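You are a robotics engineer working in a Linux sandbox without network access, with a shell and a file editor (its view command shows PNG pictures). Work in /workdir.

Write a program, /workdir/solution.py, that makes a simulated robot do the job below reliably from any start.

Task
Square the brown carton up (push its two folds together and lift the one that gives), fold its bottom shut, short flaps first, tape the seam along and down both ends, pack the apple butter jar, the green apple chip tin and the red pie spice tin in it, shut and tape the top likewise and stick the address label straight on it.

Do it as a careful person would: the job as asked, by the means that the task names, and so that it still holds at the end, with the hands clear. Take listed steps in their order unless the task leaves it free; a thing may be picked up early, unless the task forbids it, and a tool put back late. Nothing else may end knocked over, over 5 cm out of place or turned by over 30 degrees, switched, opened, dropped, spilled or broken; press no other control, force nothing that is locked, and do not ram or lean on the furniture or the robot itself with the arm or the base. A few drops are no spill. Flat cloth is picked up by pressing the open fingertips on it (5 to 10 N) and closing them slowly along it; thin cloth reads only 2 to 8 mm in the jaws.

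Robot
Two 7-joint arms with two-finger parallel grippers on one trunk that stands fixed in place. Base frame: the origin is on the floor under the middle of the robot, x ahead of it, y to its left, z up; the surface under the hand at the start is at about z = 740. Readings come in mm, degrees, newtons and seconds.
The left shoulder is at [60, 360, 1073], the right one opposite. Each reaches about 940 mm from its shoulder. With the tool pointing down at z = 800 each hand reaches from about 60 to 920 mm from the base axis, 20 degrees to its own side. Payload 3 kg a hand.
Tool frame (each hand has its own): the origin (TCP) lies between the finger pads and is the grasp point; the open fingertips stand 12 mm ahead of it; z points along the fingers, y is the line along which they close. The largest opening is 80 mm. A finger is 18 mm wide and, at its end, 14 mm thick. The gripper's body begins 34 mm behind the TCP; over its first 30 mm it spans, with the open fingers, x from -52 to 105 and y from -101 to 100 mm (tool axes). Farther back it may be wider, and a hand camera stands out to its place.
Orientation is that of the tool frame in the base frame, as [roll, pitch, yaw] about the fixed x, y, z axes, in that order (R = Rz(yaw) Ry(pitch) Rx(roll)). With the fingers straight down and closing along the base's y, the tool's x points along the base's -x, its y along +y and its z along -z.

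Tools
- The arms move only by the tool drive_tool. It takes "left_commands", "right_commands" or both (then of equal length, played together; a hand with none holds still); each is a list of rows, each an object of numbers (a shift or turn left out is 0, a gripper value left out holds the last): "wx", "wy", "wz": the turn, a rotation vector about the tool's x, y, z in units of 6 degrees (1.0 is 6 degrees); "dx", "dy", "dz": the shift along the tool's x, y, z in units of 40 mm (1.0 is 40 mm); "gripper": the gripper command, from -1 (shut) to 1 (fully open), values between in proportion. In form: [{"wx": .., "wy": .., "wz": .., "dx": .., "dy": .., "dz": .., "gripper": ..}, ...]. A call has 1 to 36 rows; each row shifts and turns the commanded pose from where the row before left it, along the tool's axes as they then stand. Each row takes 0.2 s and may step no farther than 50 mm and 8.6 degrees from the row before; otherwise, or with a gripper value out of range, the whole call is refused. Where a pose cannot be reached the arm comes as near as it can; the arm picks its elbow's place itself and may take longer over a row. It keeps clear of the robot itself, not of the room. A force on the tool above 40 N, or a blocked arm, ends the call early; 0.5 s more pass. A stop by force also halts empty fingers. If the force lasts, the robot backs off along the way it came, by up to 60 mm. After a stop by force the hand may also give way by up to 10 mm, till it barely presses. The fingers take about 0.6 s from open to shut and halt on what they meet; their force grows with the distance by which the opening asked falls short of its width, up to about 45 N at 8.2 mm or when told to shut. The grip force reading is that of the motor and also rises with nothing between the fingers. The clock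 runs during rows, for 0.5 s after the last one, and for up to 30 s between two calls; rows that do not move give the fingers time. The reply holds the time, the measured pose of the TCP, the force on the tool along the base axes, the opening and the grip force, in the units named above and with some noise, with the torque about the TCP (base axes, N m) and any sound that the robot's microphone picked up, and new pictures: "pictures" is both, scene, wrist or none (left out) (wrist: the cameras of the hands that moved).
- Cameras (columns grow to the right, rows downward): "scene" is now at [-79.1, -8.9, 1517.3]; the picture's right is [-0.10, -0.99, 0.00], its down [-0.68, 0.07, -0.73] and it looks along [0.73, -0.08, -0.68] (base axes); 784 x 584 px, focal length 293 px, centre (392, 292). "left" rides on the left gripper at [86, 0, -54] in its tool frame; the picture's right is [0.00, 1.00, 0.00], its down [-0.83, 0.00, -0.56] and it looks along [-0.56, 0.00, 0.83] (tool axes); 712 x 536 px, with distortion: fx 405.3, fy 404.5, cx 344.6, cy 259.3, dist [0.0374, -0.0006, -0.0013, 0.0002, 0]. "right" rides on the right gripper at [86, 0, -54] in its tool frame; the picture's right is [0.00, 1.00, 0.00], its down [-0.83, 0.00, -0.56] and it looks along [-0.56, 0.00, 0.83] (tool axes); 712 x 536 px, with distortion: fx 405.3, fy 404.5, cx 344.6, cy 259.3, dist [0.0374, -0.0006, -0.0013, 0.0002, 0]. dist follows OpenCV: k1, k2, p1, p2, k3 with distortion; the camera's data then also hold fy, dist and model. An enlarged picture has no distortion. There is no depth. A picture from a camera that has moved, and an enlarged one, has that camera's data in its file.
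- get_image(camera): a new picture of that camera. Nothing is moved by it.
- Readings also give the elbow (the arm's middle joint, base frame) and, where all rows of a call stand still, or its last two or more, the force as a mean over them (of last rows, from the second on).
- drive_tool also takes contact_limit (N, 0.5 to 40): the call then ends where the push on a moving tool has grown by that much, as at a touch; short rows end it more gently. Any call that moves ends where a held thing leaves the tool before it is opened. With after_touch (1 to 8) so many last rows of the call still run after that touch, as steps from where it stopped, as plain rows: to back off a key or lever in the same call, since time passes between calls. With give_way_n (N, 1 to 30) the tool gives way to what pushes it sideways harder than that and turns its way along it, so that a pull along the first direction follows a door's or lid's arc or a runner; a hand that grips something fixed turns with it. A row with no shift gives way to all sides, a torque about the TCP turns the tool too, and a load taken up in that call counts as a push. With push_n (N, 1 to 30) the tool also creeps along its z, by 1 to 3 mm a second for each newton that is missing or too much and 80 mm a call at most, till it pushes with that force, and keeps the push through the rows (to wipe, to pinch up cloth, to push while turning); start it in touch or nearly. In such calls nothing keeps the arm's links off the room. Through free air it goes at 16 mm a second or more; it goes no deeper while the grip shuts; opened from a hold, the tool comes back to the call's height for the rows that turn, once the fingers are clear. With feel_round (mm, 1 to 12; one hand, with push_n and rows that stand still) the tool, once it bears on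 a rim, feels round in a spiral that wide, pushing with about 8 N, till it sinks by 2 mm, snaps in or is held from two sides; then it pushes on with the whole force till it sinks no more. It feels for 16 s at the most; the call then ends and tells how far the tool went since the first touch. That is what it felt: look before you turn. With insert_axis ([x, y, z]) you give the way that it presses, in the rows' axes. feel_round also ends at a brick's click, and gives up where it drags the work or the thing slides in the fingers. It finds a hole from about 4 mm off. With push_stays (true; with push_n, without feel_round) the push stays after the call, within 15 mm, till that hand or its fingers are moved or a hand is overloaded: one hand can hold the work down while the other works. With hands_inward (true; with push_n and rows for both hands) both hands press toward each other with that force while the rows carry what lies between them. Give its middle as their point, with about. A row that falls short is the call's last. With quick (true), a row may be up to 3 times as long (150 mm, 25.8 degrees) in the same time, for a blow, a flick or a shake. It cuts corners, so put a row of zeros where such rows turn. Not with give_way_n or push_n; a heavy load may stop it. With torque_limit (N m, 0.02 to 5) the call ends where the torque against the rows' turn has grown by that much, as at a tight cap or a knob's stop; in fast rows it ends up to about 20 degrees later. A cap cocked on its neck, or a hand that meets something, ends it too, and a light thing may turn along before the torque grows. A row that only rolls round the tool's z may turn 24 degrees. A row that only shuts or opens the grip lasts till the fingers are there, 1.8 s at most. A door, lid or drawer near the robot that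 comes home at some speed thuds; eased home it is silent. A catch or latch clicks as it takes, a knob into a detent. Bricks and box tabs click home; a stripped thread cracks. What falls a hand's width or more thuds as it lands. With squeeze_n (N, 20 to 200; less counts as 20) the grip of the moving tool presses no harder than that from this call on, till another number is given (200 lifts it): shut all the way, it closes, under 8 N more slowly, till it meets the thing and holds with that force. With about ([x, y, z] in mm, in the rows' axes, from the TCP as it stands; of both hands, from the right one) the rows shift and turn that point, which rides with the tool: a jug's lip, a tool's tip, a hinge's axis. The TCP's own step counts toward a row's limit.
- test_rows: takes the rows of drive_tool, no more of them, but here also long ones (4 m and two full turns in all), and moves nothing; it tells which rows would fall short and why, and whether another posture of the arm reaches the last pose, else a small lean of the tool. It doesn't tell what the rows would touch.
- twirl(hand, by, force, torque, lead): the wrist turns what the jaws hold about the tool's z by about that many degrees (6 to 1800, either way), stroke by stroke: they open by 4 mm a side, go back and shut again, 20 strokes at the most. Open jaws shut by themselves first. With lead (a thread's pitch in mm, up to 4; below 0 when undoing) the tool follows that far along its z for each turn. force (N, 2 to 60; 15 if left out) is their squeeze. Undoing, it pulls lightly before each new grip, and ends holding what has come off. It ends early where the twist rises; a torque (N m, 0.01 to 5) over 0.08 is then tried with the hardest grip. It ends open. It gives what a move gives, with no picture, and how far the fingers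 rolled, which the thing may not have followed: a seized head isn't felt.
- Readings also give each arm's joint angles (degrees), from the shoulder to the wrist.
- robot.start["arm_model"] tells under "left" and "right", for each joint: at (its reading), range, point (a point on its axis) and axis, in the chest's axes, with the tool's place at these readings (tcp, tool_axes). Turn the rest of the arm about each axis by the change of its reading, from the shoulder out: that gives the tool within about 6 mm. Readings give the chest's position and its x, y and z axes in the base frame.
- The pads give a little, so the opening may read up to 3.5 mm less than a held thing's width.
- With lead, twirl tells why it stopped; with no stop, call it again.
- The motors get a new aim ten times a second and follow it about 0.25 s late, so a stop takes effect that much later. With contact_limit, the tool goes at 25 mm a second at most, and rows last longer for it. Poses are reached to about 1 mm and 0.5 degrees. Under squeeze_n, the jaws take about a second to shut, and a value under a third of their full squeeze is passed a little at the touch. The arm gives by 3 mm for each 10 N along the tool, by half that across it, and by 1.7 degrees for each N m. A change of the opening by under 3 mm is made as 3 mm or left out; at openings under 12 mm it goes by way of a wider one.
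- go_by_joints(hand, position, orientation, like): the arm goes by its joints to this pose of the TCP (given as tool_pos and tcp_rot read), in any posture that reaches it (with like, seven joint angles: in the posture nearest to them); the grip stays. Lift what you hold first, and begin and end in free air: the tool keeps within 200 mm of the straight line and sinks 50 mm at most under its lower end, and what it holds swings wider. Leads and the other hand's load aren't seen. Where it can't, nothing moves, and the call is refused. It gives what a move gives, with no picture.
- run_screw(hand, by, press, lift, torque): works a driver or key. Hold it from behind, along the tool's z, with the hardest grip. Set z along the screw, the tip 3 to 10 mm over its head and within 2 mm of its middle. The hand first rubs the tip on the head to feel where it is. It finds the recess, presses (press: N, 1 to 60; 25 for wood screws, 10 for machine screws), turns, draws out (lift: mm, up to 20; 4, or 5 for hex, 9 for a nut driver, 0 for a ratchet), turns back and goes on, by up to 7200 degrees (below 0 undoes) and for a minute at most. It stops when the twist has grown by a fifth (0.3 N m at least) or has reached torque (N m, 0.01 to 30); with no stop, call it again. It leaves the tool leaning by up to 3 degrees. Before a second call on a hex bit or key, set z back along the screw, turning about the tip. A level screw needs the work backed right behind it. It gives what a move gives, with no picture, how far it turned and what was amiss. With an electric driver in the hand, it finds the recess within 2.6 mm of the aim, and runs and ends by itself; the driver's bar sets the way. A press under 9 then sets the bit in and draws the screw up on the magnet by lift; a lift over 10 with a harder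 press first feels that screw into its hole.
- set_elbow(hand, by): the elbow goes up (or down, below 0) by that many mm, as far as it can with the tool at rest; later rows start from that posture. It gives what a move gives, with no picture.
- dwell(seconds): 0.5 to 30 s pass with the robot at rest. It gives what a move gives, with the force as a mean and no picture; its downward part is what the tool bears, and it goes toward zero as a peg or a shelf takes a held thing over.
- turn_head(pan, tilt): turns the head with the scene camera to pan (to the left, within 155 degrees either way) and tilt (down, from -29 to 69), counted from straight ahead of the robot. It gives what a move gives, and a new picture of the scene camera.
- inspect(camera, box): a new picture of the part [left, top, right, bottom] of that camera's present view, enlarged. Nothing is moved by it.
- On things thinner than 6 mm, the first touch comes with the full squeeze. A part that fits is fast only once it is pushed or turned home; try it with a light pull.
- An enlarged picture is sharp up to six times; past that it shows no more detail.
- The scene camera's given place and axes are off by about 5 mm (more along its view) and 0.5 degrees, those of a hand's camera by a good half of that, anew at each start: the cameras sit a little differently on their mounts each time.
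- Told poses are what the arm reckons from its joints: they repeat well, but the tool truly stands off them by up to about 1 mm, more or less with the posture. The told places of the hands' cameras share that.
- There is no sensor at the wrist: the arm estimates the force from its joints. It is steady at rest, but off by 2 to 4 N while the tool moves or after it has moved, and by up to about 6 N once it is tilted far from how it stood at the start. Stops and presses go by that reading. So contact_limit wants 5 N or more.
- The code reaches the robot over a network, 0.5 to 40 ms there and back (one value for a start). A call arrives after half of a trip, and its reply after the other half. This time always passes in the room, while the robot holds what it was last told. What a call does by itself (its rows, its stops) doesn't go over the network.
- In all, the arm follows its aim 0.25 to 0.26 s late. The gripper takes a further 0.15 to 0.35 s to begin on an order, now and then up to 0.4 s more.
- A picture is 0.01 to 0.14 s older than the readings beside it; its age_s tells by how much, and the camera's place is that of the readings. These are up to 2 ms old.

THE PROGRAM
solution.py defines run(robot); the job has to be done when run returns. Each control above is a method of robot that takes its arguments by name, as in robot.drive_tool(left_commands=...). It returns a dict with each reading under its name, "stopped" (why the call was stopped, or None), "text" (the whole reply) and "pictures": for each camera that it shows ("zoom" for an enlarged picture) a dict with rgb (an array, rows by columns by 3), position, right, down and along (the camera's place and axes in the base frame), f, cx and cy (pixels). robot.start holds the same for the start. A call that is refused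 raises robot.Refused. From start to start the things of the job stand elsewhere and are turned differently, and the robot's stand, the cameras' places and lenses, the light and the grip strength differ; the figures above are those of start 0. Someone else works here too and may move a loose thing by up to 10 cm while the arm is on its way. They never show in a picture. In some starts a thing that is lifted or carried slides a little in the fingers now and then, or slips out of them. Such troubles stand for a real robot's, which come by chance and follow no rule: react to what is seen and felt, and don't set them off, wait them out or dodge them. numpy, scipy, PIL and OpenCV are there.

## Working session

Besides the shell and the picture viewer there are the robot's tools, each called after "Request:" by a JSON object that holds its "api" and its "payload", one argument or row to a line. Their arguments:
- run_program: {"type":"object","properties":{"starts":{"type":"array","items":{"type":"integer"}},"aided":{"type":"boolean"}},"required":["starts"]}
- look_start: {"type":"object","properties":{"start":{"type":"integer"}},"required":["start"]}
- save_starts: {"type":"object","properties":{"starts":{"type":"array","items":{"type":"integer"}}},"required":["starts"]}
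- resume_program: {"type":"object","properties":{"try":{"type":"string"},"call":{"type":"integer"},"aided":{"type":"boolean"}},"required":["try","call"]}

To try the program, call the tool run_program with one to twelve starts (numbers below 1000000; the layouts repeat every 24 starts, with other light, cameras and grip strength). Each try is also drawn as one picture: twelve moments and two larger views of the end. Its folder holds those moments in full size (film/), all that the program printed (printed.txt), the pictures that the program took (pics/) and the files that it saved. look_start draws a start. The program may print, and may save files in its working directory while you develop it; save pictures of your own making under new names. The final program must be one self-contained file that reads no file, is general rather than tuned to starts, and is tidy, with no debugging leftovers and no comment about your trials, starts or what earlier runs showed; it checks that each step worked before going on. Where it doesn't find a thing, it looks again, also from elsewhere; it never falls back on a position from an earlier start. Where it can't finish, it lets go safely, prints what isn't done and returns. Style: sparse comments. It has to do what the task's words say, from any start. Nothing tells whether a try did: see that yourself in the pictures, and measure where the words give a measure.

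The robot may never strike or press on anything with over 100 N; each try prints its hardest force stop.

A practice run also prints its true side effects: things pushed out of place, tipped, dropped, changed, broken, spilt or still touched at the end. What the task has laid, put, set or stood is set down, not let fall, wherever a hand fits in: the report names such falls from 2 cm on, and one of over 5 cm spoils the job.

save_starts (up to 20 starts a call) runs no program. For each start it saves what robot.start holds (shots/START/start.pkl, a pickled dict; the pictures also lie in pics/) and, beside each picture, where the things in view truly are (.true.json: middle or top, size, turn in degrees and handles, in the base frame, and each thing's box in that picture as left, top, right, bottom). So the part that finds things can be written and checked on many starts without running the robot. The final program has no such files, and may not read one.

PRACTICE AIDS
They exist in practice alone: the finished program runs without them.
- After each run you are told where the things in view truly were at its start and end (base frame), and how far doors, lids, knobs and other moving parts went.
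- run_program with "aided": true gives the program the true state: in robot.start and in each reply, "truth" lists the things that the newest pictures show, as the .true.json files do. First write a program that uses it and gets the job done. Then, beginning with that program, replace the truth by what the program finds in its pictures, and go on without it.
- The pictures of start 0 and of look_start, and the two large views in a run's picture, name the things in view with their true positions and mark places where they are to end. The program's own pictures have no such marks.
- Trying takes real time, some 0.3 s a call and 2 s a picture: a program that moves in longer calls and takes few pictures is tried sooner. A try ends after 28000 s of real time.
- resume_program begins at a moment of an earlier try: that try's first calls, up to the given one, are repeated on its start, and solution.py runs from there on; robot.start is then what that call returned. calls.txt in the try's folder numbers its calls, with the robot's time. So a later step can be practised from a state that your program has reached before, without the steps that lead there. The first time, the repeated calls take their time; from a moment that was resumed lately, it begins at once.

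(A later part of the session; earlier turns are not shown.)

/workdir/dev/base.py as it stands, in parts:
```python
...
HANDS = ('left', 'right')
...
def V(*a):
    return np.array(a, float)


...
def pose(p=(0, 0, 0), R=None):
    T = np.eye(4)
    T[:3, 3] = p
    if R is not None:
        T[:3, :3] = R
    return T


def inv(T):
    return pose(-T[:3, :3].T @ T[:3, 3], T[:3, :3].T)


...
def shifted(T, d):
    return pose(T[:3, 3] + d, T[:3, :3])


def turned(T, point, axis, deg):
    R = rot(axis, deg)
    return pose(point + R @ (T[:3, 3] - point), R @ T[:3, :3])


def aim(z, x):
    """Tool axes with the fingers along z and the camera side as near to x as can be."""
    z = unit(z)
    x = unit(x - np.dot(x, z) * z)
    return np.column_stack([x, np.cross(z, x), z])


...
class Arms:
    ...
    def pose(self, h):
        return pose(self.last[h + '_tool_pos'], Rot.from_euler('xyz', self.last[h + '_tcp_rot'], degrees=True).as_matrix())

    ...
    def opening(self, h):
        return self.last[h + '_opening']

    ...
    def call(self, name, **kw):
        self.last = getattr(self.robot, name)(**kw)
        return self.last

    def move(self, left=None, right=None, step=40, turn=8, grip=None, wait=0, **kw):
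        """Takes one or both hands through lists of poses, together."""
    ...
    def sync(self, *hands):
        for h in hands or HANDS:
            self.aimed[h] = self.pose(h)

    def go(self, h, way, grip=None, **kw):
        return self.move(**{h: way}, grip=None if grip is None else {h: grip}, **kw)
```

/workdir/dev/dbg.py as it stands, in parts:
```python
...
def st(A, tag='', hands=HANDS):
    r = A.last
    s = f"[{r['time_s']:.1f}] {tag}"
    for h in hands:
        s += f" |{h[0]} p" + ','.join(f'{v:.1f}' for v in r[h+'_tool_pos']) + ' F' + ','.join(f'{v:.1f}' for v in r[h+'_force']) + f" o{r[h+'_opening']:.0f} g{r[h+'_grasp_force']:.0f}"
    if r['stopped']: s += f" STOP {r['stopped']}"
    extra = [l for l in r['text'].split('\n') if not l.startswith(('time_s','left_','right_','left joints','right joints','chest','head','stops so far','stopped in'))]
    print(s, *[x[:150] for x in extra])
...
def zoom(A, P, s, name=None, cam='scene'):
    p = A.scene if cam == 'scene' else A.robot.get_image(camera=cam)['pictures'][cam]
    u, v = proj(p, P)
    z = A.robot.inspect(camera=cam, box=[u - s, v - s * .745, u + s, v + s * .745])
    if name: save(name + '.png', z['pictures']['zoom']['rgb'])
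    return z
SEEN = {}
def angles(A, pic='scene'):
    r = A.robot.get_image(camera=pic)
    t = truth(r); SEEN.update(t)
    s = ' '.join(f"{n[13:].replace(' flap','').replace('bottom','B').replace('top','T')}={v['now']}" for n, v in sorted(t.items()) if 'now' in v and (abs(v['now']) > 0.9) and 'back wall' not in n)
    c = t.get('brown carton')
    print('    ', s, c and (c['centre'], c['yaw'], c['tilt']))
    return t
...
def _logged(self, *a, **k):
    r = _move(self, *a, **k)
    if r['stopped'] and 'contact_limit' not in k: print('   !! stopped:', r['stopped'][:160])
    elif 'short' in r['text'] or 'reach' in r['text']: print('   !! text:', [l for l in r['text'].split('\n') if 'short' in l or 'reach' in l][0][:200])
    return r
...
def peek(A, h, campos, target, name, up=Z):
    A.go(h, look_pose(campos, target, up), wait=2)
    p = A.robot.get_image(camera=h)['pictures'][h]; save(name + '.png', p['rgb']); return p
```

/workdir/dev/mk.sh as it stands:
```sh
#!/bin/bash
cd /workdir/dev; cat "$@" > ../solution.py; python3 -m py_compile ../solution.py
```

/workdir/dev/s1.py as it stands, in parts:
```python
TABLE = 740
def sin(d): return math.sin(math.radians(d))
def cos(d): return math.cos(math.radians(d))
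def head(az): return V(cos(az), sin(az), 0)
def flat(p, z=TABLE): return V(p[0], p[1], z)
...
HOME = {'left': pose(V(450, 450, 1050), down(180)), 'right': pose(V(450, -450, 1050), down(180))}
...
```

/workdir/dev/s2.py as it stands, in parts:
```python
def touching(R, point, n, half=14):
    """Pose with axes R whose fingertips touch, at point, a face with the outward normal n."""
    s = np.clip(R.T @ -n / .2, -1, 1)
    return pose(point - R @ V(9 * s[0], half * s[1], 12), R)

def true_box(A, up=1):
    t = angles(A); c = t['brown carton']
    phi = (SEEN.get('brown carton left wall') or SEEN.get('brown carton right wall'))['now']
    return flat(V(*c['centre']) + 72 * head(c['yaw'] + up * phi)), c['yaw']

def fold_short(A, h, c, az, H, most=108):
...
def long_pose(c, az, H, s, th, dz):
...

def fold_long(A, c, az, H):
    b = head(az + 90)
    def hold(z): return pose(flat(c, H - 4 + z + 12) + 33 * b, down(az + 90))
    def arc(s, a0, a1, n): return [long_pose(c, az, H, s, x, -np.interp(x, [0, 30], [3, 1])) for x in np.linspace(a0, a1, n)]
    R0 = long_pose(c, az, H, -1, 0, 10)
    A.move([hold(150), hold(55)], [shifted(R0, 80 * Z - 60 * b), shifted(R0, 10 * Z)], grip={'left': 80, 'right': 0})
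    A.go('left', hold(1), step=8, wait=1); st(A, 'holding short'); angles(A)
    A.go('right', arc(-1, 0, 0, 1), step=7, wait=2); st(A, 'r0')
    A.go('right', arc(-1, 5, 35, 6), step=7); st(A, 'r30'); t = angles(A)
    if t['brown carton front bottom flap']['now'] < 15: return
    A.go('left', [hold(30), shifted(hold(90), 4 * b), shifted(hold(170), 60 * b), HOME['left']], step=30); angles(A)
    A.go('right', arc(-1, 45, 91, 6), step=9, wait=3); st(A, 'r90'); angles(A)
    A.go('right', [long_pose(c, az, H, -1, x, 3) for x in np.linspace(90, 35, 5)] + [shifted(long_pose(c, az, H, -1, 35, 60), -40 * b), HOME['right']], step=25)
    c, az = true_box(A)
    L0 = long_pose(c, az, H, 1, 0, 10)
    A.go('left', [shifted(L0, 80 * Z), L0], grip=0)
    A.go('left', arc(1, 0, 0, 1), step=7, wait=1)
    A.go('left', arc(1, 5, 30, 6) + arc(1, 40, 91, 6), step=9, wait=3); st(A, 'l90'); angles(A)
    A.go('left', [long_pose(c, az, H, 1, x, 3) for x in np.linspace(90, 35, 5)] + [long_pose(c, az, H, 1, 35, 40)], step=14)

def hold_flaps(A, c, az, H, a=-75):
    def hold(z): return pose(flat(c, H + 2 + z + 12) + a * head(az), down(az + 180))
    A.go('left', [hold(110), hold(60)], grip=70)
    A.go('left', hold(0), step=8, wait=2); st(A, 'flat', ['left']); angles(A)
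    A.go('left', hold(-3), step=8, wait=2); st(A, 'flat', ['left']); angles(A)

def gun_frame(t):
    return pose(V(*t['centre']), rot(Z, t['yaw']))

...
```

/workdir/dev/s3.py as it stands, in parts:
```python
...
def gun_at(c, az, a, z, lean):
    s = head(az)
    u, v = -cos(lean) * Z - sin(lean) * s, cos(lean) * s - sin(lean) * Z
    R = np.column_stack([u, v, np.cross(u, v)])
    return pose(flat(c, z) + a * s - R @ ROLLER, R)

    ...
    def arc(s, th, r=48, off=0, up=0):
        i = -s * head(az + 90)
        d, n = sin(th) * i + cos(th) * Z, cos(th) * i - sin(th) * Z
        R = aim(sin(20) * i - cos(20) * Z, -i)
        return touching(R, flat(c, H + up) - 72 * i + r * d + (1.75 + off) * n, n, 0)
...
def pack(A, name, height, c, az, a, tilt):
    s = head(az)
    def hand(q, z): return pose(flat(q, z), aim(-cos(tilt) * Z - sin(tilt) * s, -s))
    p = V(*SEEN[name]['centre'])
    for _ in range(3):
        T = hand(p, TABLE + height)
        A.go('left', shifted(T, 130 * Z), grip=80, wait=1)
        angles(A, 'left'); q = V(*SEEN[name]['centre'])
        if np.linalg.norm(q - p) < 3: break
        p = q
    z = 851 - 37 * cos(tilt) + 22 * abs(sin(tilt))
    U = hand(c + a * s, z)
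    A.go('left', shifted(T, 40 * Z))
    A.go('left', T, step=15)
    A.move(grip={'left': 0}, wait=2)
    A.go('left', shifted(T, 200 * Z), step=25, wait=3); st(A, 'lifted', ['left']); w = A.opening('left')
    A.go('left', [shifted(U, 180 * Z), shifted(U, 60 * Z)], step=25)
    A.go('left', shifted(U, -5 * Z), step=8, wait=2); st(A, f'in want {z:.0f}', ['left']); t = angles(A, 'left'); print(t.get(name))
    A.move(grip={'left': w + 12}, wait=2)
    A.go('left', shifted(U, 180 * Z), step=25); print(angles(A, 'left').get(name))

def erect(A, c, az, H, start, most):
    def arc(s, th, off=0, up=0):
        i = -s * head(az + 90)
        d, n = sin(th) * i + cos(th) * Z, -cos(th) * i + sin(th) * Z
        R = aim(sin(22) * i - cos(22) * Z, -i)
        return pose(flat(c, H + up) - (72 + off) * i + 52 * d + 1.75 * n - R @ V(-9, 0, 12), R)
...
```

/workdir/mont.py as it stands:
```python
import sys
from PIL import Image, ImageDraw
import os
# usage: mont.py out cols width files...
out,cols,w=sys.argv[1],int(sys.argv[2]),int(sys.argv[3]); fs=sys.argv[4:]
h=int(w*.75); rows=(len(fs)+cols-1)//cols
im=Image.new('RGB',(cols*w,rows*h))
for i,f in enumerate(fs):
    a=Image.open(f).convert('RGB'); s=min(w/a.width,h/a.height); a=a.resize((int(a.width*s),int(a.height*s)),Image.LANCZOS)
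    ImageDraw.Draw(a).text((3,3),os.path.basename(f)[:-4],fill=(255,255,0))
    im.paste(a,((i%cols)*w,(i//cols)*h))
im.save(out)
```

```bash
cd /workdir; cut -c1-180 runs/032_start3/printed.txt | head -22; python3 mont.py v/a.png 3 520 runs/032_start3/film/0[2-7]*.png
```

```text
     back T=-48.3 right wall=90.0 ([577.0, 46.0, 792.0], 159.0, 90)
     back T=-48.3 right wall=90.0 ([577.0, 46.0, 792.0], 159.0, 90)
     back T=-48.3 ([577.0, 46.0, 792.0], 159.0, 90)
[378.4] lifted |l p699.9,557.6,1005.2 F1.0,-1.2,-1.1 o0 g24 hardest press of base, trunk or arm so far: 45 N
[386.4] in want 823 |l p661.5,89.4,823.9 F-1.3,0.8,13.7 o0 g23 hardest press of base, trunk or arm so far: 45 N
     back B=90.2 back T=-67.8 front B=90.2 front T=-70.3 left B=89.9 left wall=90.0 right wall=90.0 ([577.0, 46.0, 792.0], 159.0, 90)
{'name': 'apple butter jar', 'centre': [631.0, 517.0, 773.0], 'size': [52.0, 52.0, 66.0], 'yaw': -25.0, 'tilt': 0, 'foot_top_z': [740.0, 806.0]}
     back B=90.2 back T=-48.3 front B=90.2 front T=-49.0 left B=89.9 left wall=90.0 right wall=90.0 ([577.0, 46.0, 792.0], 159.0, 90)
{'name': 'apple butter jar', 'centre': [631.0, 517.0, 773.0], 'size': [52.0, 52.0, 66.0], 'yaw': -25.0, 'tilt': 0, 'foot_top_z': [740.0, 806.0]}
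   !! text: left hand out of reach, approached as far as the arm can: row 8 (row 8: the arm is stretched; short by 21.0 mm and 3.0 degrees)
     back B=90.2 back T=-48.3 front B=90.2 front T=-49.0 left B=89.9 left wall=90.0 right wall=90.0 ([577.0, 46.0, 792.0], 159.0, 90)
   !! text: left hand out of reach, approached as far as the arm can: row 1 (row 1: the arm is stretched; short by 35.0 mm and 2.0 degrees)
   !! text: left hand out of reach, approached as far as the arm can: row 1 (row 1: the arm is stretched; short by 8.0 mm and 0.0 degrees)
   !! text: left hand out of reach, approached as far as the arm can: row 1 (row 1: the arm is stretched; short by 21.0 mm and 2.0 degrees)
[398.0] lifted |l p777.4,360.0,940.7 F-1.7,1.5,-0.3 o0 g23 left hand out of reach, approached as far as the arm can: row 1 (row 1: the arm is stretched; short by 21.0 mm and 2.0 de
[405.0] in want 831 |l p563.2,127.2,830.4 F-3.0,0.9,11.3 o0 g24 hardest press of base, trunk or arm so far: 45 N
     back B=90.2 back T=-65.1 front B=90.2 front T=-68.3 left B=89.9 left wall=90.0 right B=89.9 right wall=90.0 ([577.0, 46.0, 792.0], 159.0, 90)
{'name': 'green apple chip tin', 'centre': [804.0, 409.0, 775.0], 'size': [54.0, 54.0, 70.0], 'yaw': -96.0, 'tilt': 0, 'foot_top_z': [740.0, 810.0]}
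     back B=90.2 back T=-48.3 front B=90.2 front T=-49.0 left wall=90.0 right B=89.9 right wall=90.0 ([577.0, 46.0, 792.0], 159.0, 90)
{'name': 'green apple chip tin', 'centre': [804.0, 409.0, 775.0], 'size': [54.0, 54.0, 70.0], 'yaw': -96.0, 'tilt': 0, 'foot_top_z': [740.0, 810.0]}
     back T=-48.3 ([577.0, 46.0, 792.0], 159.0, 90)
[419.4] lifted |l p798.9,509.2,994.6 F-1.3,0.0,-0.7 o43 g30 hardest press of base, trunk or arm so far: 45 N
```

View /workdir/v/a.png

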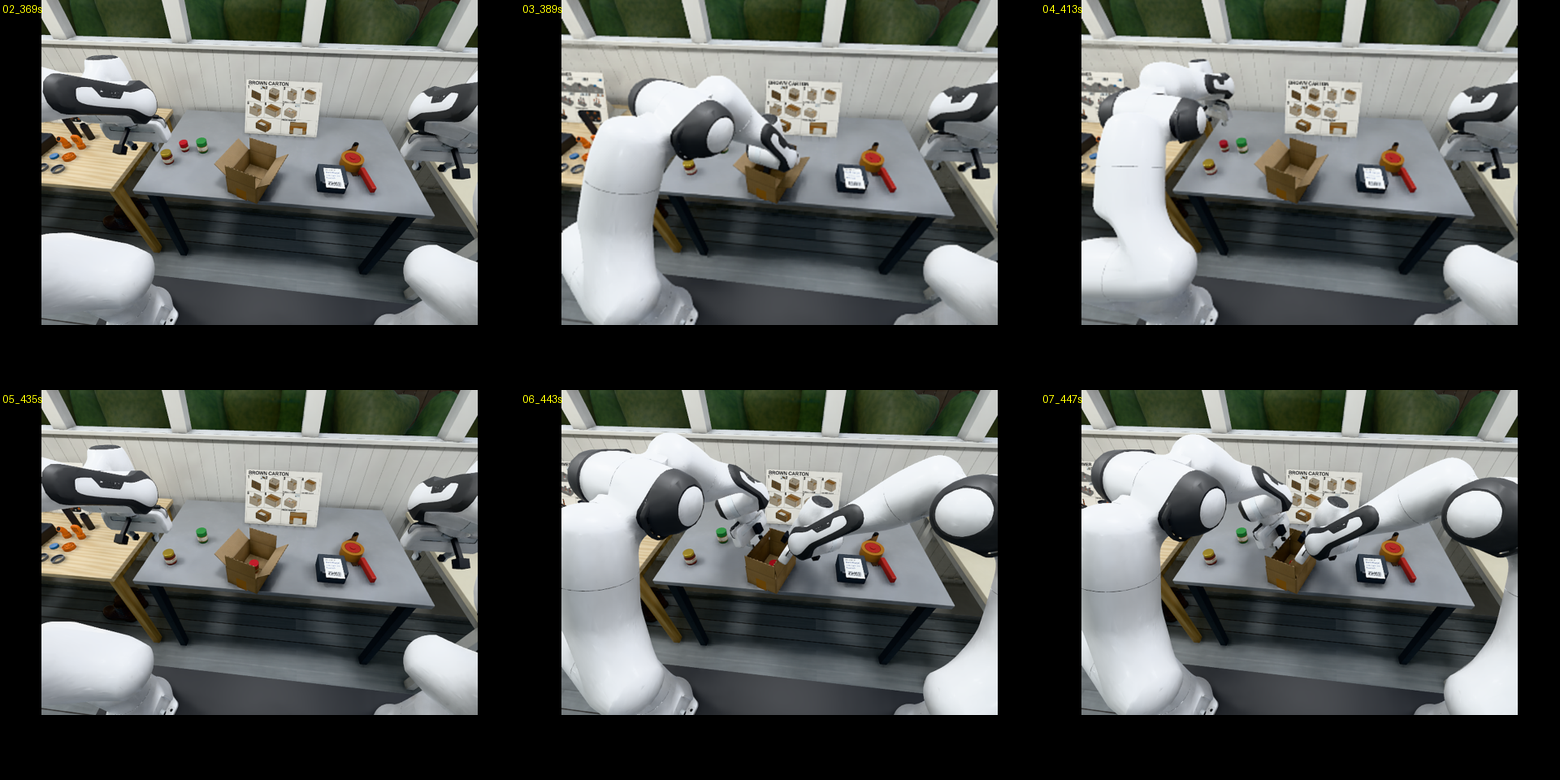

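```bash
cd /workdir
cd dev; python3 - <<'EOF'
s=open('s3.py').read()
a=s.index("    p = V(*SEEN[name]['centre'])"); b=s.index("    A.go('left', shifted(T, 200 * Z)")
s=s[:a]+'''    turn = 0 if tilt < 20 else 75
    for _ in range(3):
        p = V(*SEEN[name]['centre'])
        T = turned(hand(p, TABLE + height), p, Z, turn)
        A.go('left', [shifted(T, 130 * Z), shifted(T, 30 * Z)], grip=80, wait=1)
        angles(A, 'left'); q = V(*SEEN[name]['centre'])
        if np.linalg.norm(q - p) > 3:
            print('moved', p, q); A.go('left', shifted(T, 130 * Z)); continue
        A.go('left', T, step=15)
        A.move(grip={'left': 0}, wait=2)
        if A.opening('left') > 30: break
        A.go('left', shifted(T, 130 * Z), grip=80); angles(A, 'left')
    z = 851 - 37 * cos(tilt) + 22 * abs(sin(tilt))
    U = hand(c + a * s, z)
'''+s[b:]
s+='''
GR = pose(V(-40, -17, 9), aim(-Z, -X))
def take_gun(A, G):
    T = G @ turned(GR, GR[:3, 3], X, 3)
    A.go('right', [shifted(T, 130 * Z), shifted(T, 50 * Z)], grip=50)
    A.go('right', T, step=12, wait=1); st(A, 'at gun', ['right'])
    A.move(grip={'right': 0}, wait=3); st(A, 'gripped', ['right'])
    A.go('right', shifted(T, 120 * Z), step=15, wait=2); st(A, 'lifted', ['right'])
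    t = angles(A, 'right').get('red tape gun'); print(t, (A.pose('right') @ inv(GR))[:3, 3])
    return T

def tape(A, c, az, H):
    top = H + 1.75
    s, b = head(az), head(az + 90)
    def P(a, z, l=15): return gun_at(c, az, a, z, l) @ GR
    A.go('right', [shifted(A.aimed['right'], 200 * Z), P(150, top + 65)], step=30, turn=6)
    A.go('right', P(135, top - 55), step=20)
    A.go('right', P(111, top - 55), step=5, wait=2); st(A, 'wall')
    A.go('right', [P(111, top - 20)] + [P(103.75 + 8 * cos(x), top + 10 * sin(x)) for x in (0, 30, 60, 90)], step=6)
    A.go('right', P(20, top + 10), step=8, wait=1); st(A, 'top')
    L = A.aimed['left']
    R = aim(-sin(45) * b - cos(45) * Z, b)
    def side(z): return touching(R, flat(c, top + z) + 48 * b + 10 * s, Z, 0)
    A.go('left', shifted(L, 25 * Z), step=8)
    A.go('left', [shifted(L, 40 * Z + 60 * b - 20 * s), shifted(L, 60 * Z + 160 * b - 20 * s), shifted(side(60), 110 * b), side(25)], grip=60)
    A.go('left', side(-4), step=8, wait=2); st(A, 'side hold'); print(A.last['left_elbow'])
    A.go('right', P(-100, top + 10), step=10)
    A.go('right', [P(-103.75 - 9 * sin(x), top + 10 * cos(x), 15 - x * 73 / 90) for x in np.linspace(0, 90, 7)], step=12, turn=5); st(A, 'corner')
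    A.go('right', P(-112.5, top - 73, -58), step=8, wait=1); st(A, 'down'); print(A.last['right_joint angles'])
    A.go('right', P(-113.5, top - 73, -35), turn=3, wait=2); st(A, 'cut')
    A.go('right', [P(-135, top - 68, -35), P(-135, top + 40, -15)], step=15, turn=4); st(A, 'off')
    L = A.aimed['left']
    A.go('left', [shifted(L, 30 * Z), shifted(L, 80 * Z + 80 * b), HOME['left']])
    A.go('right', P(-60, top + 90, 5), step=30, turn=6)

def put_gun(A, T):
    A.go('right', [shifted(T, 300 * Z), shifted(T, 20 * Z)], step=30, turn=6)
    A.go('right', shifted(T, 1 * Z), step=5, wait=2); st(A, 'down', ['right'])
    A.move(grip={'right': 50}, wait=1)
    A.go('right', [shifted(T, 100 * Z), HOME['right']])
'''
open('s3.py','w').write(s)
s=open('dbg.py').read()
s=s.replace("'stopped in'))]","'stopped in','hardest'))]")
open('dbg.py','w').write(s)
EOF
cat > r.py <<'EOF'
def run(robot):
    A = Arms(robot)
    A.scene = robot.get_image(camera='scene')['pictures']['scene']
    c, yaw = true_box(A, -1); az = yaw - 180
    angles(A, 'left'); angles(A, 'right')
    for n, hgt, a, tilt in (('apple butter jar', 66, 62, -18), ('green apple chip tin', 70, -49, 33), ('red pie spice tin', 55, 6, 6)):
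        pack(A, n, hgt, c, az, a, tilt)
    A.move(HOME['left'])
    zoom(A, flat(c, 830), 80, 'q2')
    c, yaw = true_box(A, -1); az = yaw - 180
    H = 844
    erect(A, c, az, H, -50, [19])
    for h in HANDS:
        c, yaw = true_box(A, -1); az = yaw - 180
        fold_short(A, h, c, az, H)
    c, yaw = true_box(A, -1); az = yaw - 180
    fold_long(A, c, az, H)
    c, yaw = true_box(A, -1); az = yaw - 180
    hold_flaps(A, c, az, H)
    A.go('left', shifted(A.aimed['left'], -4 * Z), wait=2); st(A, 'press'); angles(A)
    T = take_gun(A, gun_frame(SEEN['red tape gun']))
    c, yaw = true_box(A, -1); az = yaw - 180
    tape(A, c, az, H)
    put_gun(A, T)
    zoom(A, flat(c, 830), 70, 'q0')
    s = head(az)
    p = peek(A, 'left', flat(c, 1000) + 215 * s, flat(c, 810) + 100 * s, 'q1', s)
    A.move(HOME['left'])
EOF
sed -i "s/    c, az = true_box(A)\$/    c, az = true_box(A, 1 if H > 900 else -1); az = az if H > 900 else az - 180/; s/if t\['brown carton front bottom flap'\]\['now'\] < 15: return//" s2.py
./mk.sh base.py dbg.py s1.py s2.py s3.py r.py
```

```text
(no output)
```

Request:
{"api": "resume_program", "payload": {
  "try": "031_start3",
  "call": 217,
  "aided": true
}}

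```text
start 3: the program ran to its end; ended at 619 s after 137 calls; force stops 5, the hardest at 55 N; side effects: none; picture: runs/033_start3/film.png
truly, at the start (base frame, mm): brown carton middle [680.0, 110.0, 742.0], turned -90.0 degrees; apple butter jar middle [656.0, 328.0, 773.0], turned -22.0 degrees; brown carton inside top [635.0, 110.0, 813.0], turned -90.0 degrees; green apple chip tin middle [789.0, 412.0, 775.0], turned -95.0 degrees; red pie spice tin middle [800.0, 318.0, 767.0], turned -48.0 degrees; address label middle [600.0, -240.0, 815.0], turned -90.0 degrees; label feeder middle [626.0, -240.0, 777.0], turned -90.0 degrees; brown carton right bottom flap middle [598.0, -60.0, 744.0], turned to -0.0 degrees (shut 90.0, open 0.0); brown carton back bottom flap middle [594.0, -30.0, 751.0], turned to 0.0 degrees (shut 90.0, open 0.0); brown carton right wall middle [680.0, -60.0, 744.0], turned to 2.0 degrees (shut 90.0, open 0.0); brown carton back wall middle [680.0, -30.0, 751.0], turned to 178.0 degrees (shut 90.0, open 0.0); brown carton right top flap middle [762.0, -60.0, 744.0], turned to -0.0 degrees (shut 90.0, open 0.0); brown carton back top flap middle [766.0, -30.0, 751.0], turned to 0.0 degrees (shut 90.0, open 0.0); red tape gun middle [729.0, -376.0, 769.0], turned 10.0 degrees; brown carton front bottom flap middle [594.0, 110.0, 742.0], turned to 0.0 degrees (shut 90.0, open 0.0); brown carton left bottom flap middle [598.0, 140.0, 748.0], turned to 0.0 degrees (shut 90.0, open 0.0)
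truly, at the end (base frame, mm): brown carton middle [477.0, 309.0, 792.0], turned 76.0 degrees; apple butter jar middle [531.0, 244.0, 780.0], turned -103.0 degrees; green apple chip tin middle [804.0, 409.0, 775.0], turned -96.0 degrees; address label middle [600.0, -240.0, 815.0], turned -90.0 degrees; brown carton right top flap middle [572.0, 390.0, 875.0], turned to -1.4 degrees (shut 90.0, open 0.0); brown carton front top flap middle [504.0, 302.0, 865.0], turned to 51.1 degrees (shut 90.0, open 0.0); brown carton back top flap middle [589.0, 280.0, 865.0], turned to 52.0 degrees (shut 90.0, open 0.0); brown carton left top flap middle [521.0, 193.0, 875.0], turned to 1.5 degrees (shut 90.0, open 0.0); brown carton back wall middle [616.0, 273.0, 792.0], turned to 90.1 degrees (shut 90.0, open 0.0); brown carton left wall middle [521.0, 192.0, 792.0], turned to 89.9 degrees (shut 90.0, open 0.0); brown carton back bottom flap middle [582.0, 282.0, 742.0], turned to 90.0 degrees (shut 90.0, open 0.0); label feeder middle [626.0, -240.0, 777.0], turned -90.0 degrees; red tape gun middle [744.0, -374.0, 769.0], turned 9.0 degrees
truly, parts that move: brown carton right bottom flap turns from 90 (shut) to 0 (open) degrees: -0 at the start, -0 to 89.9 on the way, 89.7 at the end; brown carton back bottom flap turns from 90 (shut) to 0 (open) degrees: 0 at the start, 0 to 90.2 on the way, 90 at the end; brown carton right wall turns from 90 (shut) to 0 (open) degrees: 2 at the start, 2 to 90 on the way, 89.9 at the end; brown carton back wall turns from 90 (shut) to 0 (open) degrees: 178 at the start, 90 to 178 on the way, 90.1 at the end; brown carton right top flap turns from 90 (shut) to 0 (open) degrees: -0 at the start, -2 to 2.7 on the way, -1.4 at the end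; brown carton back top flap turns from 90 (shut) to 0 (open) degrees: 0 at the start, -67.5 to 91.4 on the way, 52 at the end; brown carton front bottom flap turns from 90 (shut) to 0 (open) degrees: 0 at the start, 0 to 90.2 on the way, 90 at the end; brown carton left bottom flap turns from 90 (shut) to 0 (open) degrees: 0 at the start, 0 to 89.9 on the way, 89.7 at the end
t |l p536.1,147.5,860.3 F-1.8,0.6,12.2 o69 g0
     back B=90.0 back T=85.3 front B=90.0 front T=84.5 left B=89.7 left wall=89.9 right B=89.7 right T=-1.5 right wall=89.9 ([576.0, 52.0, 792.0], 156.0, 90)
[537.9] press |l p536.1,147.2,856.8 F-2.3,1.4,14.5 o68 g0 |r p448.4,-450.9,1047.0 F1.9,-1.9,1.6 o0 g0
     back B=90.0 back T=90.2 front B=90.0 front T=89.8 left B=89.7 left wall=89.9 right B=89.7 right T=-1.5 right wall=89.9 ([576.0, 52.0, 792.0], 156.0, 90)
[542.3] at gun |r p694.2,-398.9,775.6 F0.6,-3.4,2.2 o50 g0
[544.0] gripped |r p693.8,-399.5,776.2 F1.3,-4.4,1.8 o22 g30
[546.7] lifted |r p694.0,-399.3,896.0 F0.2,-1.7,-3.0 o22 g30
     back B=90.0 back T=91.2 front B=90.0 front T=90.9 left B=89.7 right B=89.7 right T=-1.5 right wall=89.9 ([576.0, 52.0, 792.0], 156.0, 90)
{'name': 'red tape gun', 'centre': [733.0, -375.0, 890.0], 'size': [307.0, 125.0, 58.0], 'yaw': 10.0, 'tilt': 3, 'foot_top_z': [857.0, 923.0], 'handles': [[643.0, -407.0, 889.0]]} [ 730.5 -375.3  887.9]
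     back B=90.0 back T=91.2 front B=90.0 front T=90.9 left B=89.7 right B=89.7 right T=-1.5 right wall=89.9 ([576.0, 52.0, 792.0], 156.0, 90)
[557.7] wall |l p536.0,147.2,856.3 F-2.2,1.5,12.8 o69 g0 |r p776.4,28.8,956.7 F5.8,-3.3,-3.8 o22 g30
[563.7] top |l p535.8,147.2,856.3 F-3.2,1.8,13.2 o69 g0 |r p695.2,64.2,1021.7 F8.7,-6.0,-3.9 o33 g30 heard: rip
   !! stopped: stopped in row 5 (left hand): the force on the tool passed its limit at 44 N (the readings are from after the stop); the commanded pose is now the measured one
[571.2] side hold |l p641.6,163.5,877.1 F-1.4,0.0,4.7 o60 g1 |r p692.0,67.3,1021.1 F1.6,-1.4,-6.4 o22 g29 STOP stopped in row 5 (left hand): the force on the tool passed its limit at 44 N (the readings are from after the stop); the commanded pose is now the measured one
[310.1, 409.1, 1276.9]
[579.8] corner |l p641.8,164.1,876.6 F-0.4,0.9,0.9 o60 g0 |r p373.2,209.6,970.1 F1.5,-3.4,-4.3 o22 g30
[582.5] down |l p641.8,164.0,876.6 F-0.4,1.2,1.5 o60 g0 |r p372.8,210.6,896.7 F0.5,0.0,-4.1 o22 g30 heard: snap
[-5.4, 59.6, 60.6, 126.4, 157.0, 55.8, -96.7]
[585.0] cut |l p641.8,164.0,876.6 F-0.5,1.2,1.4 o60 g0 |r p426.8,186.1,940.2 F0.6,-1.3,-3.3 o22 g30
[587.9] off |l p641.8,163.9,876.6 F-0.5,0.8,0.8 o60 g0 |r p464.8,168.7,1069.0 F0.2,-1.9,-4.9 o22 g30
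[604.5] down |r p692.9,-399.3,776.7 F1.7,-3.1,-1.4 o22 g30
   !! text: left hand out of reach, approached as far as the arm can: row 18 (row 18: joint 7 at its end (1 is at the shoulder); short by 18.0 mm and 6.0 degrees)
```

```bash
cd /workdir; cut -c1-200 runs/033_start3/printed.txt | sed 's/back B=90.[0-9] //; s/front B=90.[0-9] //; s/left B=89.[0-9] //; s/right B=89.[0-9] //; s/left wall=[0-9.]* //; s/right wall=[0-9.]* //' | head -75
```

```text
     back T=-48.3 ([577.0, 46.0, 792.0], 159.0, 90)
     back T=-48.3 ([577.0, 46.0, 792.0], 159.0, 90)
     back T=-48.3 ([577.0, 46.0, 792.0], 159.0, 90)
     back T=-48.3 ([577.0, 46.0, 792.0], 159.0, 90)
moved [700. 559. 773.] [631. 518. 773.]
     back T=-48.3 ([577.0, 46.0, 792.0], 159.0, 90)
[381.5] lifted |l p631.2,516.0,1005.6 F0.7,1.1,-1.6 o52 g30
[389.5] in want 823 |l p659.8,87.5,823.4 F0.7,-1.0,10.4 o52 g30
     back T=-65.4 front T=-73.1 ([577.0, 46.0, 792.0], 159.0, 90)
{'name': 'apple butter jar', 'centre': [659.0, 87.0, 791.0], 'size': [52.0, 52.0, 66.0], 'yaw': -24.0, 'tilt': 0, 'foot_top_z': [758.0, 824.0]}
     back T=-48.3 front T=-49.0 ([577.0, 46.0, 792.0], 159.0, 90)
{'name': 'apple butter jar', 'centre': [658.0, 87.0, 780.0], 'size': [52.0, 52.0, 66.0], 'yaw': -24.0, 'tilt': 0, 'foot_top_z': [747.0, 813.0]}
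   !! text: left hand out of reach, approached as far as the arm can: row 12 (row 12: the arm is stretched; short by 30.0 mm and 7.0 degrees)
     back T=-48.3 front T=-49.0 ([577.0, 46.0, 792.0], 159.0, 90)
   !! text: left hand out of reach, approached as far as the arm can: row 3 (row 3: the arm is stretched; short by 14.0 mm and 1.0 degrees)
   !! text: left hand out of reach, approached as far as the arm can: row 1 (row 1: the arm is stretched; short by 36.0 mm and 6.0 degrees)
     back T=-48.3 front T=-49.0 ([577.0, 46.0, 792.0], 159.0, 90)
   !! text: left hand out of reach, approached as far as the arm can: row 1 (row 1: the arm is stretched; short by 34.0 mm and 6.0 degrees)
     back T=-48.3 front T=-49.0 ([577.0, 46.0, 792.0], 159.0, 90)
   !! text: left hand out of reach, approached as far as the arm can: row 2 (row 2: the arm is stretched; short by 14.0 mm and 1.0 degrees)
   !! text: left hand out of reach, approached as far as the arm can: row 1 (row 1: the arm is stretched; short by 19.0 mm and 2.0 degrees)
     back T=-48.3 front T=-49.0 ([577.0, 46.0, 792.0], 159.0, 90)
   !! text: left hand out of reach, approached as far as the arm can: row 1 (row 1: the arm is stretched; short by 18.0 mm and 2.0 degrees)
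     back T=-48.3 front T=-49.0 ([577.0, 46.0, 792.0], 159.0, 90)
   !! text: left hand out of reach, approached as far as the arm can: row 1 (row 1: the arm is stretched; short by 7.0 mm and 0.0 degrees)
   !! text: left hand out of reach, approached as far as the arm can: row 1 (row 1: the arm is stretched; short by 20.0 mm and 2.0 degrees)
     back T=-48.3 front T=-49.0 ([577.0, 46.0, 792.0], 159.0, 90)
   !! text: left hand out of reach, approached as far as the arm can: row 1 (row 1: the arm is stretched; short by 17.0 mm and 1.0 degrees)
[412.8] lifted |l p788.0,394.7,907.4 F-0.7,1.4,-0.5 o80 g0 left hand out of reach, approached as far as the arm can: row 1 (row 1: the arm is stretched; short by 17.0 mm and 1.0 degrees)
[420.1] in want 832 |l p558.8,129.3,832.5 F-3.4,0.5,8.7 o80 g0
     back T=-62.9 front T=-64.8 ([577.0, 46.0, 792.0], 159.0, 90)
{'name': 'green apple chip tin', 'centre': [804.0, 409.0, 775.0], 'size': [54.0, 54.0, 70.0], 'yaw': -96.0, 'tilt': 0, 'foot_top_z': [740.0, 810.0]}
     back T=-48.3 front T=-49.0 ([577.0, 46.0, 792.0], 159.0, 90)
{'name': 'green apple chip tin', 'centre': [804.0, 409.0, 775.0], 'size': [54.0, 54.0, 70.0], 'yaw': -96.0, 'tilt': 0, 'foot_top_z': [740.0, 810.0]}
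     back T=-48.3 ([577.0, 46.0, 792.0], 159.0, 90)
[432.6] lifted |l p799.1,509.8,995.7 F-1.8,0.4,-1.0 o43 g29
[440.4] in want 817 |l p610.6,108.6,818.7 F-2.1,0.3,11.4 o43 g29
     back T=-67.5 front T=-70.5 ([577.0, 46.0, 792.0], 159.0, 90)
{'name': 'red pie spice tin', 'centre': [611.0, 108.0, 791.0], 'size': [44.0, 44.0, 55.0], 'yaw': -49.0, 'tilt': 1, 'foot_top_z': [763.0, 819.0]}
     back T=-48.3 front T=-49.0 ([577.0, 46.0, 792.0], 159.0, 90)
{'name': 'red pie spice tin', 'centre': [605.0, 108.0, 771.0], 'size': [44.0, 44.0, 55.0], 'yaw': -50.0, 'tilt': 0, 'foot_top_z': [744.0, 799.0]}
     back T=-48.3 ([577.0, 46.0, 792.0], 159.0, 90)
[455.5] erect |l p628.5,177.3,903.2 F-1.3,3.6,1.9 o60 g0 |r p577.5,48.7,901.5 F0.1,-4.3,1.5 o60 g0
     back T=22.2 front T=15.8 ([578.0, 49.0, 792.0], 159.0, 90)
     back T=3.9 front T=-2.8 ([578.0, 49.0, 792.0], 159.0, 90)
     back T=3.9 ([578.0, 49.0, 792.0], 159.0, 90)
     back T=3.9 ([578.0, 49.0, 792.0], 159.0, 90)
[469.0] 30 |l p547.9,166.3,921.7 F-7.3,2.6,17.0 o0 g24
     back T=3.9 front T=-2.9 right T=2.7 ([600.0, 40.0, 792.0], 158.0, 90)
   !! stopped: stopped in row 5 (left hand): the force on the tool passed its limit at 51 N (the readings are from after the stop); the commanded pose is now the measured one
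[470.3] folded |l p562.5,160.8,922.0 F-0.4,1.4,7.2 o10 g0 STOP stopped in row 5 (left hand): the force on the tool passed its limit at 51 N (the readings are from after the stop); the commanded pose i
     back T=3.9 front T=-2.9 ([615.0, 33.0, 792.0], 158.0, 90)
   !! stopped: stopped in row 3 (left hand): the force on the tool passed its limit at 48 N (the readings are from after the stop); the commanded pose is now the measured one
     back T=3.9 right T=1.4 ([621.0, 31.0, 792.0], 158.0, 90)
[483.0] 30 |r p704.2,43.2,923.7 F7.2,-5.4,17.8 o0 g24
     back T=3.9 front T=-2.9 left T=2.6 right T=1.4 ([595.0, 47.0, 792.0], 156.0, 90)
   !! stopped: stopped in row 5 (right hand): the force on the tool passed its limit at 44 N (the readings are from after the stop); the commanded pose is now the measured one
[484.5] folded |r p695.6,49.5,923.0 F0.8,-4.6,4.3 o6 g0 STOP stopped in row 5 (right hand): the force on the tool passed its limit at 44 N (the readings are from after the stop); the commanded pose is
     back T=3.9 front T=-2.9 left T=1.2 right T=1.4 ([576.0, 57.0, 792.0], 155.0, 90)
   !! stopped: stopped in row 4 (right hand): the force on the tool passed its limit at 55 N (the readings are from after the stop); the commanded pose is now the measured one
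     back T=3.9 front T=-2.9 right T=1.4 ([576.0, 57.0, 792.0], 155.0, 90)
[497.1] holding short |l p619.0,152.1,852.4 F-1.2,-0.1,1.3 o80 g0 |r p571.9,49.3,944.3 F1.4,-1.8,-0.3 o0 g0
     back T=3.9 front T=-2.9 right T=-1.7 ([576.0, 57.0, 792.0], 155.0, 90)
[498.8] r0 |l p618.9,152.1,852.4 F-0.9,-0.2,0.9 o80 g0 |r p572.1,49.8,925.7 F-1.8,-1.6,11.0 o0 g0
[501.0] r30 |l p619.0,152.1,852.4 F-1.0,-0.6,0.8 o80 g0 |r p588.4,84.0,912.9 F0.5,-3.0,2.1 o0 g0
     back T=3.9 front T=33.4 right T=-1.8 ([576.0, 57.0, 792.0], 155.0, 90)
     back T=3.9 front T=33.9 right T=-1.5 ([576.0, 57.0, 792.0], 155.0, 90)
[509.6] r90 |l p448.9,450.0,1049.6 F0.0,1.2,-0.2 o80 g0 |r p601.4,111.8,859.3 F1.2,-2.7,4.7 o0 g0
     back T=3.9 front T=90.3 right T=-1.9 ([576.0, 59.0, 792.0], 155.0, 90)
     back T=3.9 front T=43.0 right T=-1.5 ([576.0, 59.0, 792.0], 155.0, 90)
[526.7] l90 |l p610.1,133.1,860.6 F1.7,0.2,5.8 o0 g23 |r p448.6,-450.9,1046.9 F1.0,-1.6,0.4 o0 g0
     back T=89.0 front T=42.9 right T=-2.0 ([576.0, 52.0, 792.0], 156.0, 90)
     back T=42.1 front T=42.9 right T=-1.5 ([576.0, 52.0, 792.0], 156.0, 90)
[535.6] flat |l p536.1,147.5,862.9 F-1.5,0.7,12.5 o69 g0
     back T=80.9 front T=79.9 right T=-1.5 ([576.0, 52.0, 792.0], 156.0, 90)
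```

View /workdir/runs/033_start3/film.png

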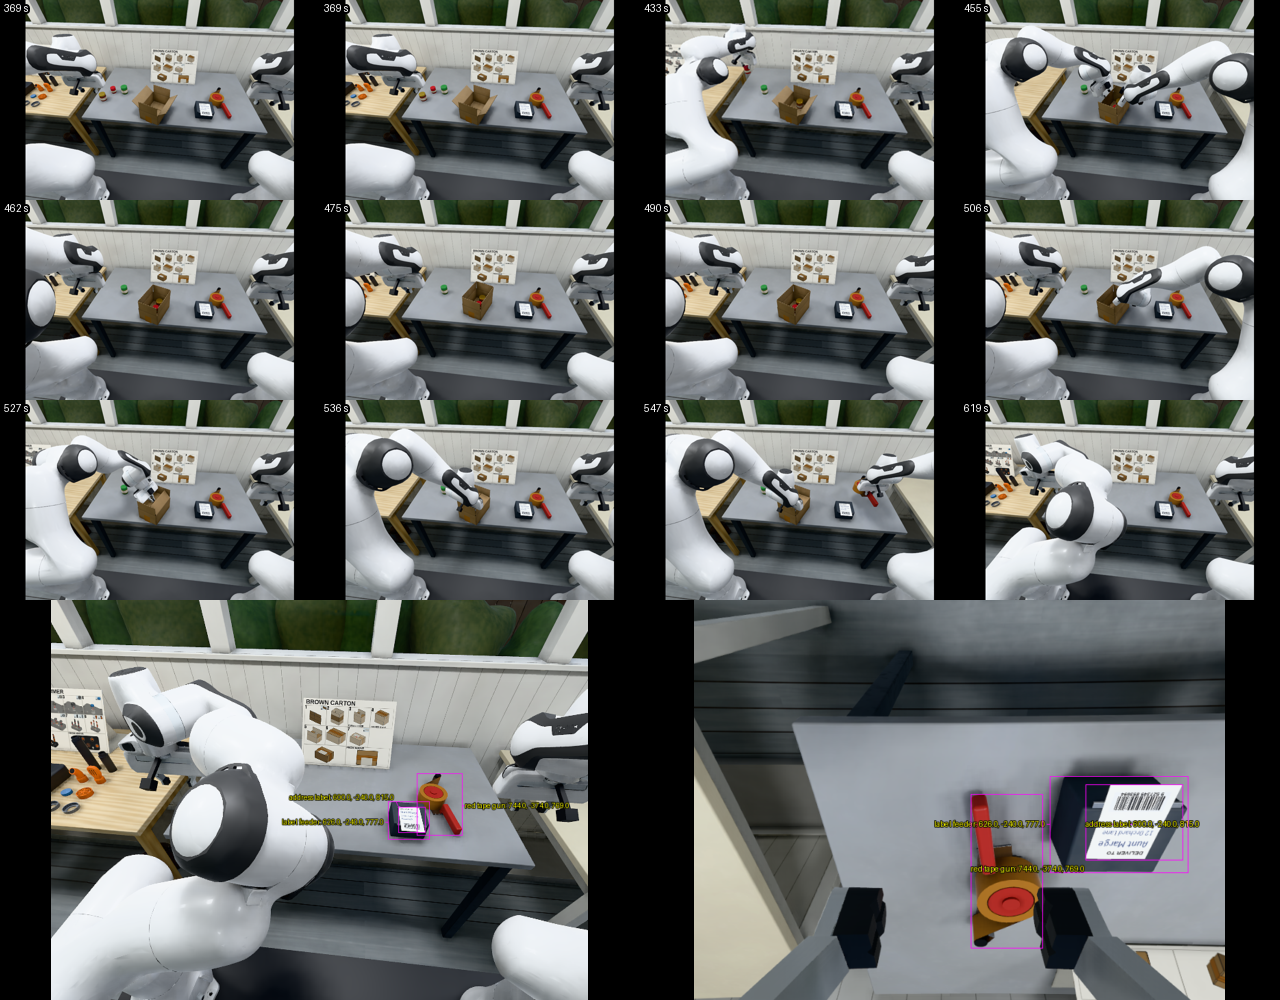

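```bash
cd /workdir; grep -n "" runs/033_start3/calls.txt | sed -n 268,282p
```

```text
268:268 440.4 s get_image
269:269 442.9 s drive_tool
270:270 445.0 s drive_tool
271:271 445.0 s get_image
272:272 447.6 s drive_tool
273:273 447.6 s inspect
274:274 447.6 s get_image
275:275 451.9 s drive_tool
276:276 455.5 s drive_tool
277:277 455.5 s get_image
278:278 457.0 s drive_tool
279:279 457.0 s get_image
280:280 461.6 s drive_tool
281:281 461.6 s get_image
282:282 461.7 s get_image
```

```bash
cd /workdir/dev; python3 - <<'EOF'
s=open('s2.py').read()
s=s.replace("def fold_long(A, c, az, H):","def fold_long(A, c, az, H, th0=-4):")
s=s.replace("R0 = long_pose(c, az, H, -1, 0, 10)","R0 = long_pose(c, az, H, -1, th0, 10)")
s=s.replace("arc(-1, 0, 0, 1)","arc(-1, th0, th0, 1)").replace("arc(-1, 5, 35, 6)","arc(-1, th0 + 5, 35, 8)")
s=s.replace("L0 = long_pose(c, az, H, 1, 0, 10)","L0 = long_pose(c, az, H, 1, th0, 10)")
s=s.replace("arc(1, 0, 0, 1)","arc(1, th0, th0, 1)").replace("arc(1, 5, 30, 6)","arc(1, th0 + 5, 30, 7)")
open('s2.py','w').write(s)
s=open('dbg.py').read()
s=s.replace("""if 'now' in v and (abs(v['now']) > 0.9) and 'back wall' not in n)""","""if 'now' in v and (abs(v['now']) > 0.9) and 'back wall' not in n and not (abs(v['now'] - 90) < .5 and 'top' not in n))""")
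s=s.replace("print('   !! stopped:', r['stopped'][:160])","st(self); raise SystemExit('stopped')")
s+='''
LIKE = {'left': [-1, -25, -12, 147, -6, 58, -8], 'right': [-4, -25, -9, 147, -5, 57, -9]}
def home(A, h):
    A.call('go_by_joints', hand=h, position=list(HOME[h][:3, 3]), orientation=[180, 0, 180], like=LIKE[h]); A.sync(h)
'''
open('dbg.py','w').write(s)
EOF
cat > r.py <<'EOF'
def run(robot):
    A = Arms(robot)
    A.scene = robot.get_image(camera='scene')['pictures']['scene']
    home(A, 'left'); angles(A, 'right')
    c, yaw = true_box(A, -1); az = yaw - 180
    H = 844
    erect(A, c, az, H, -50, [7])
    for h in HANDS:
        c, yaw = true_box(A, -1); az = yaw - 180
        fold_short(A, h, c, az, H, 104)
    c, yaw = true_box(A, -1); az = yaw - 180
    fold_long(A, c, az, H, -15)
    c, yaw = true_box(A, -1); az = yaw - 180
    hold_flaps(A, c, az, H)
    A.go('left', shifted(A.aimed['left'], -4 * Z), wait=2); st(A, 'press'); angles(A)
    T = take_gun(A, gun_frame(SEEN['red tape gun']))
    c, yaw = true_box(A, -1); az = yaw - 180
    tape(A, c, az, H)
    put_gun(A, T)
    home(A, 'left'); home(A, 'right')
    zoom(A, flat(c, 830), 70, 'q0')
    s = head(az)
    p = peek(A, 'left', flat(c, 1000) - 260 * s, flat(c, 810) - 100 * s, 'q1', s)
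    A.move(HOME['left'])
EOF
./mk.sh base.py dbg.py s1.py s2.py s3.py r.py
```

```text
(no output)
```

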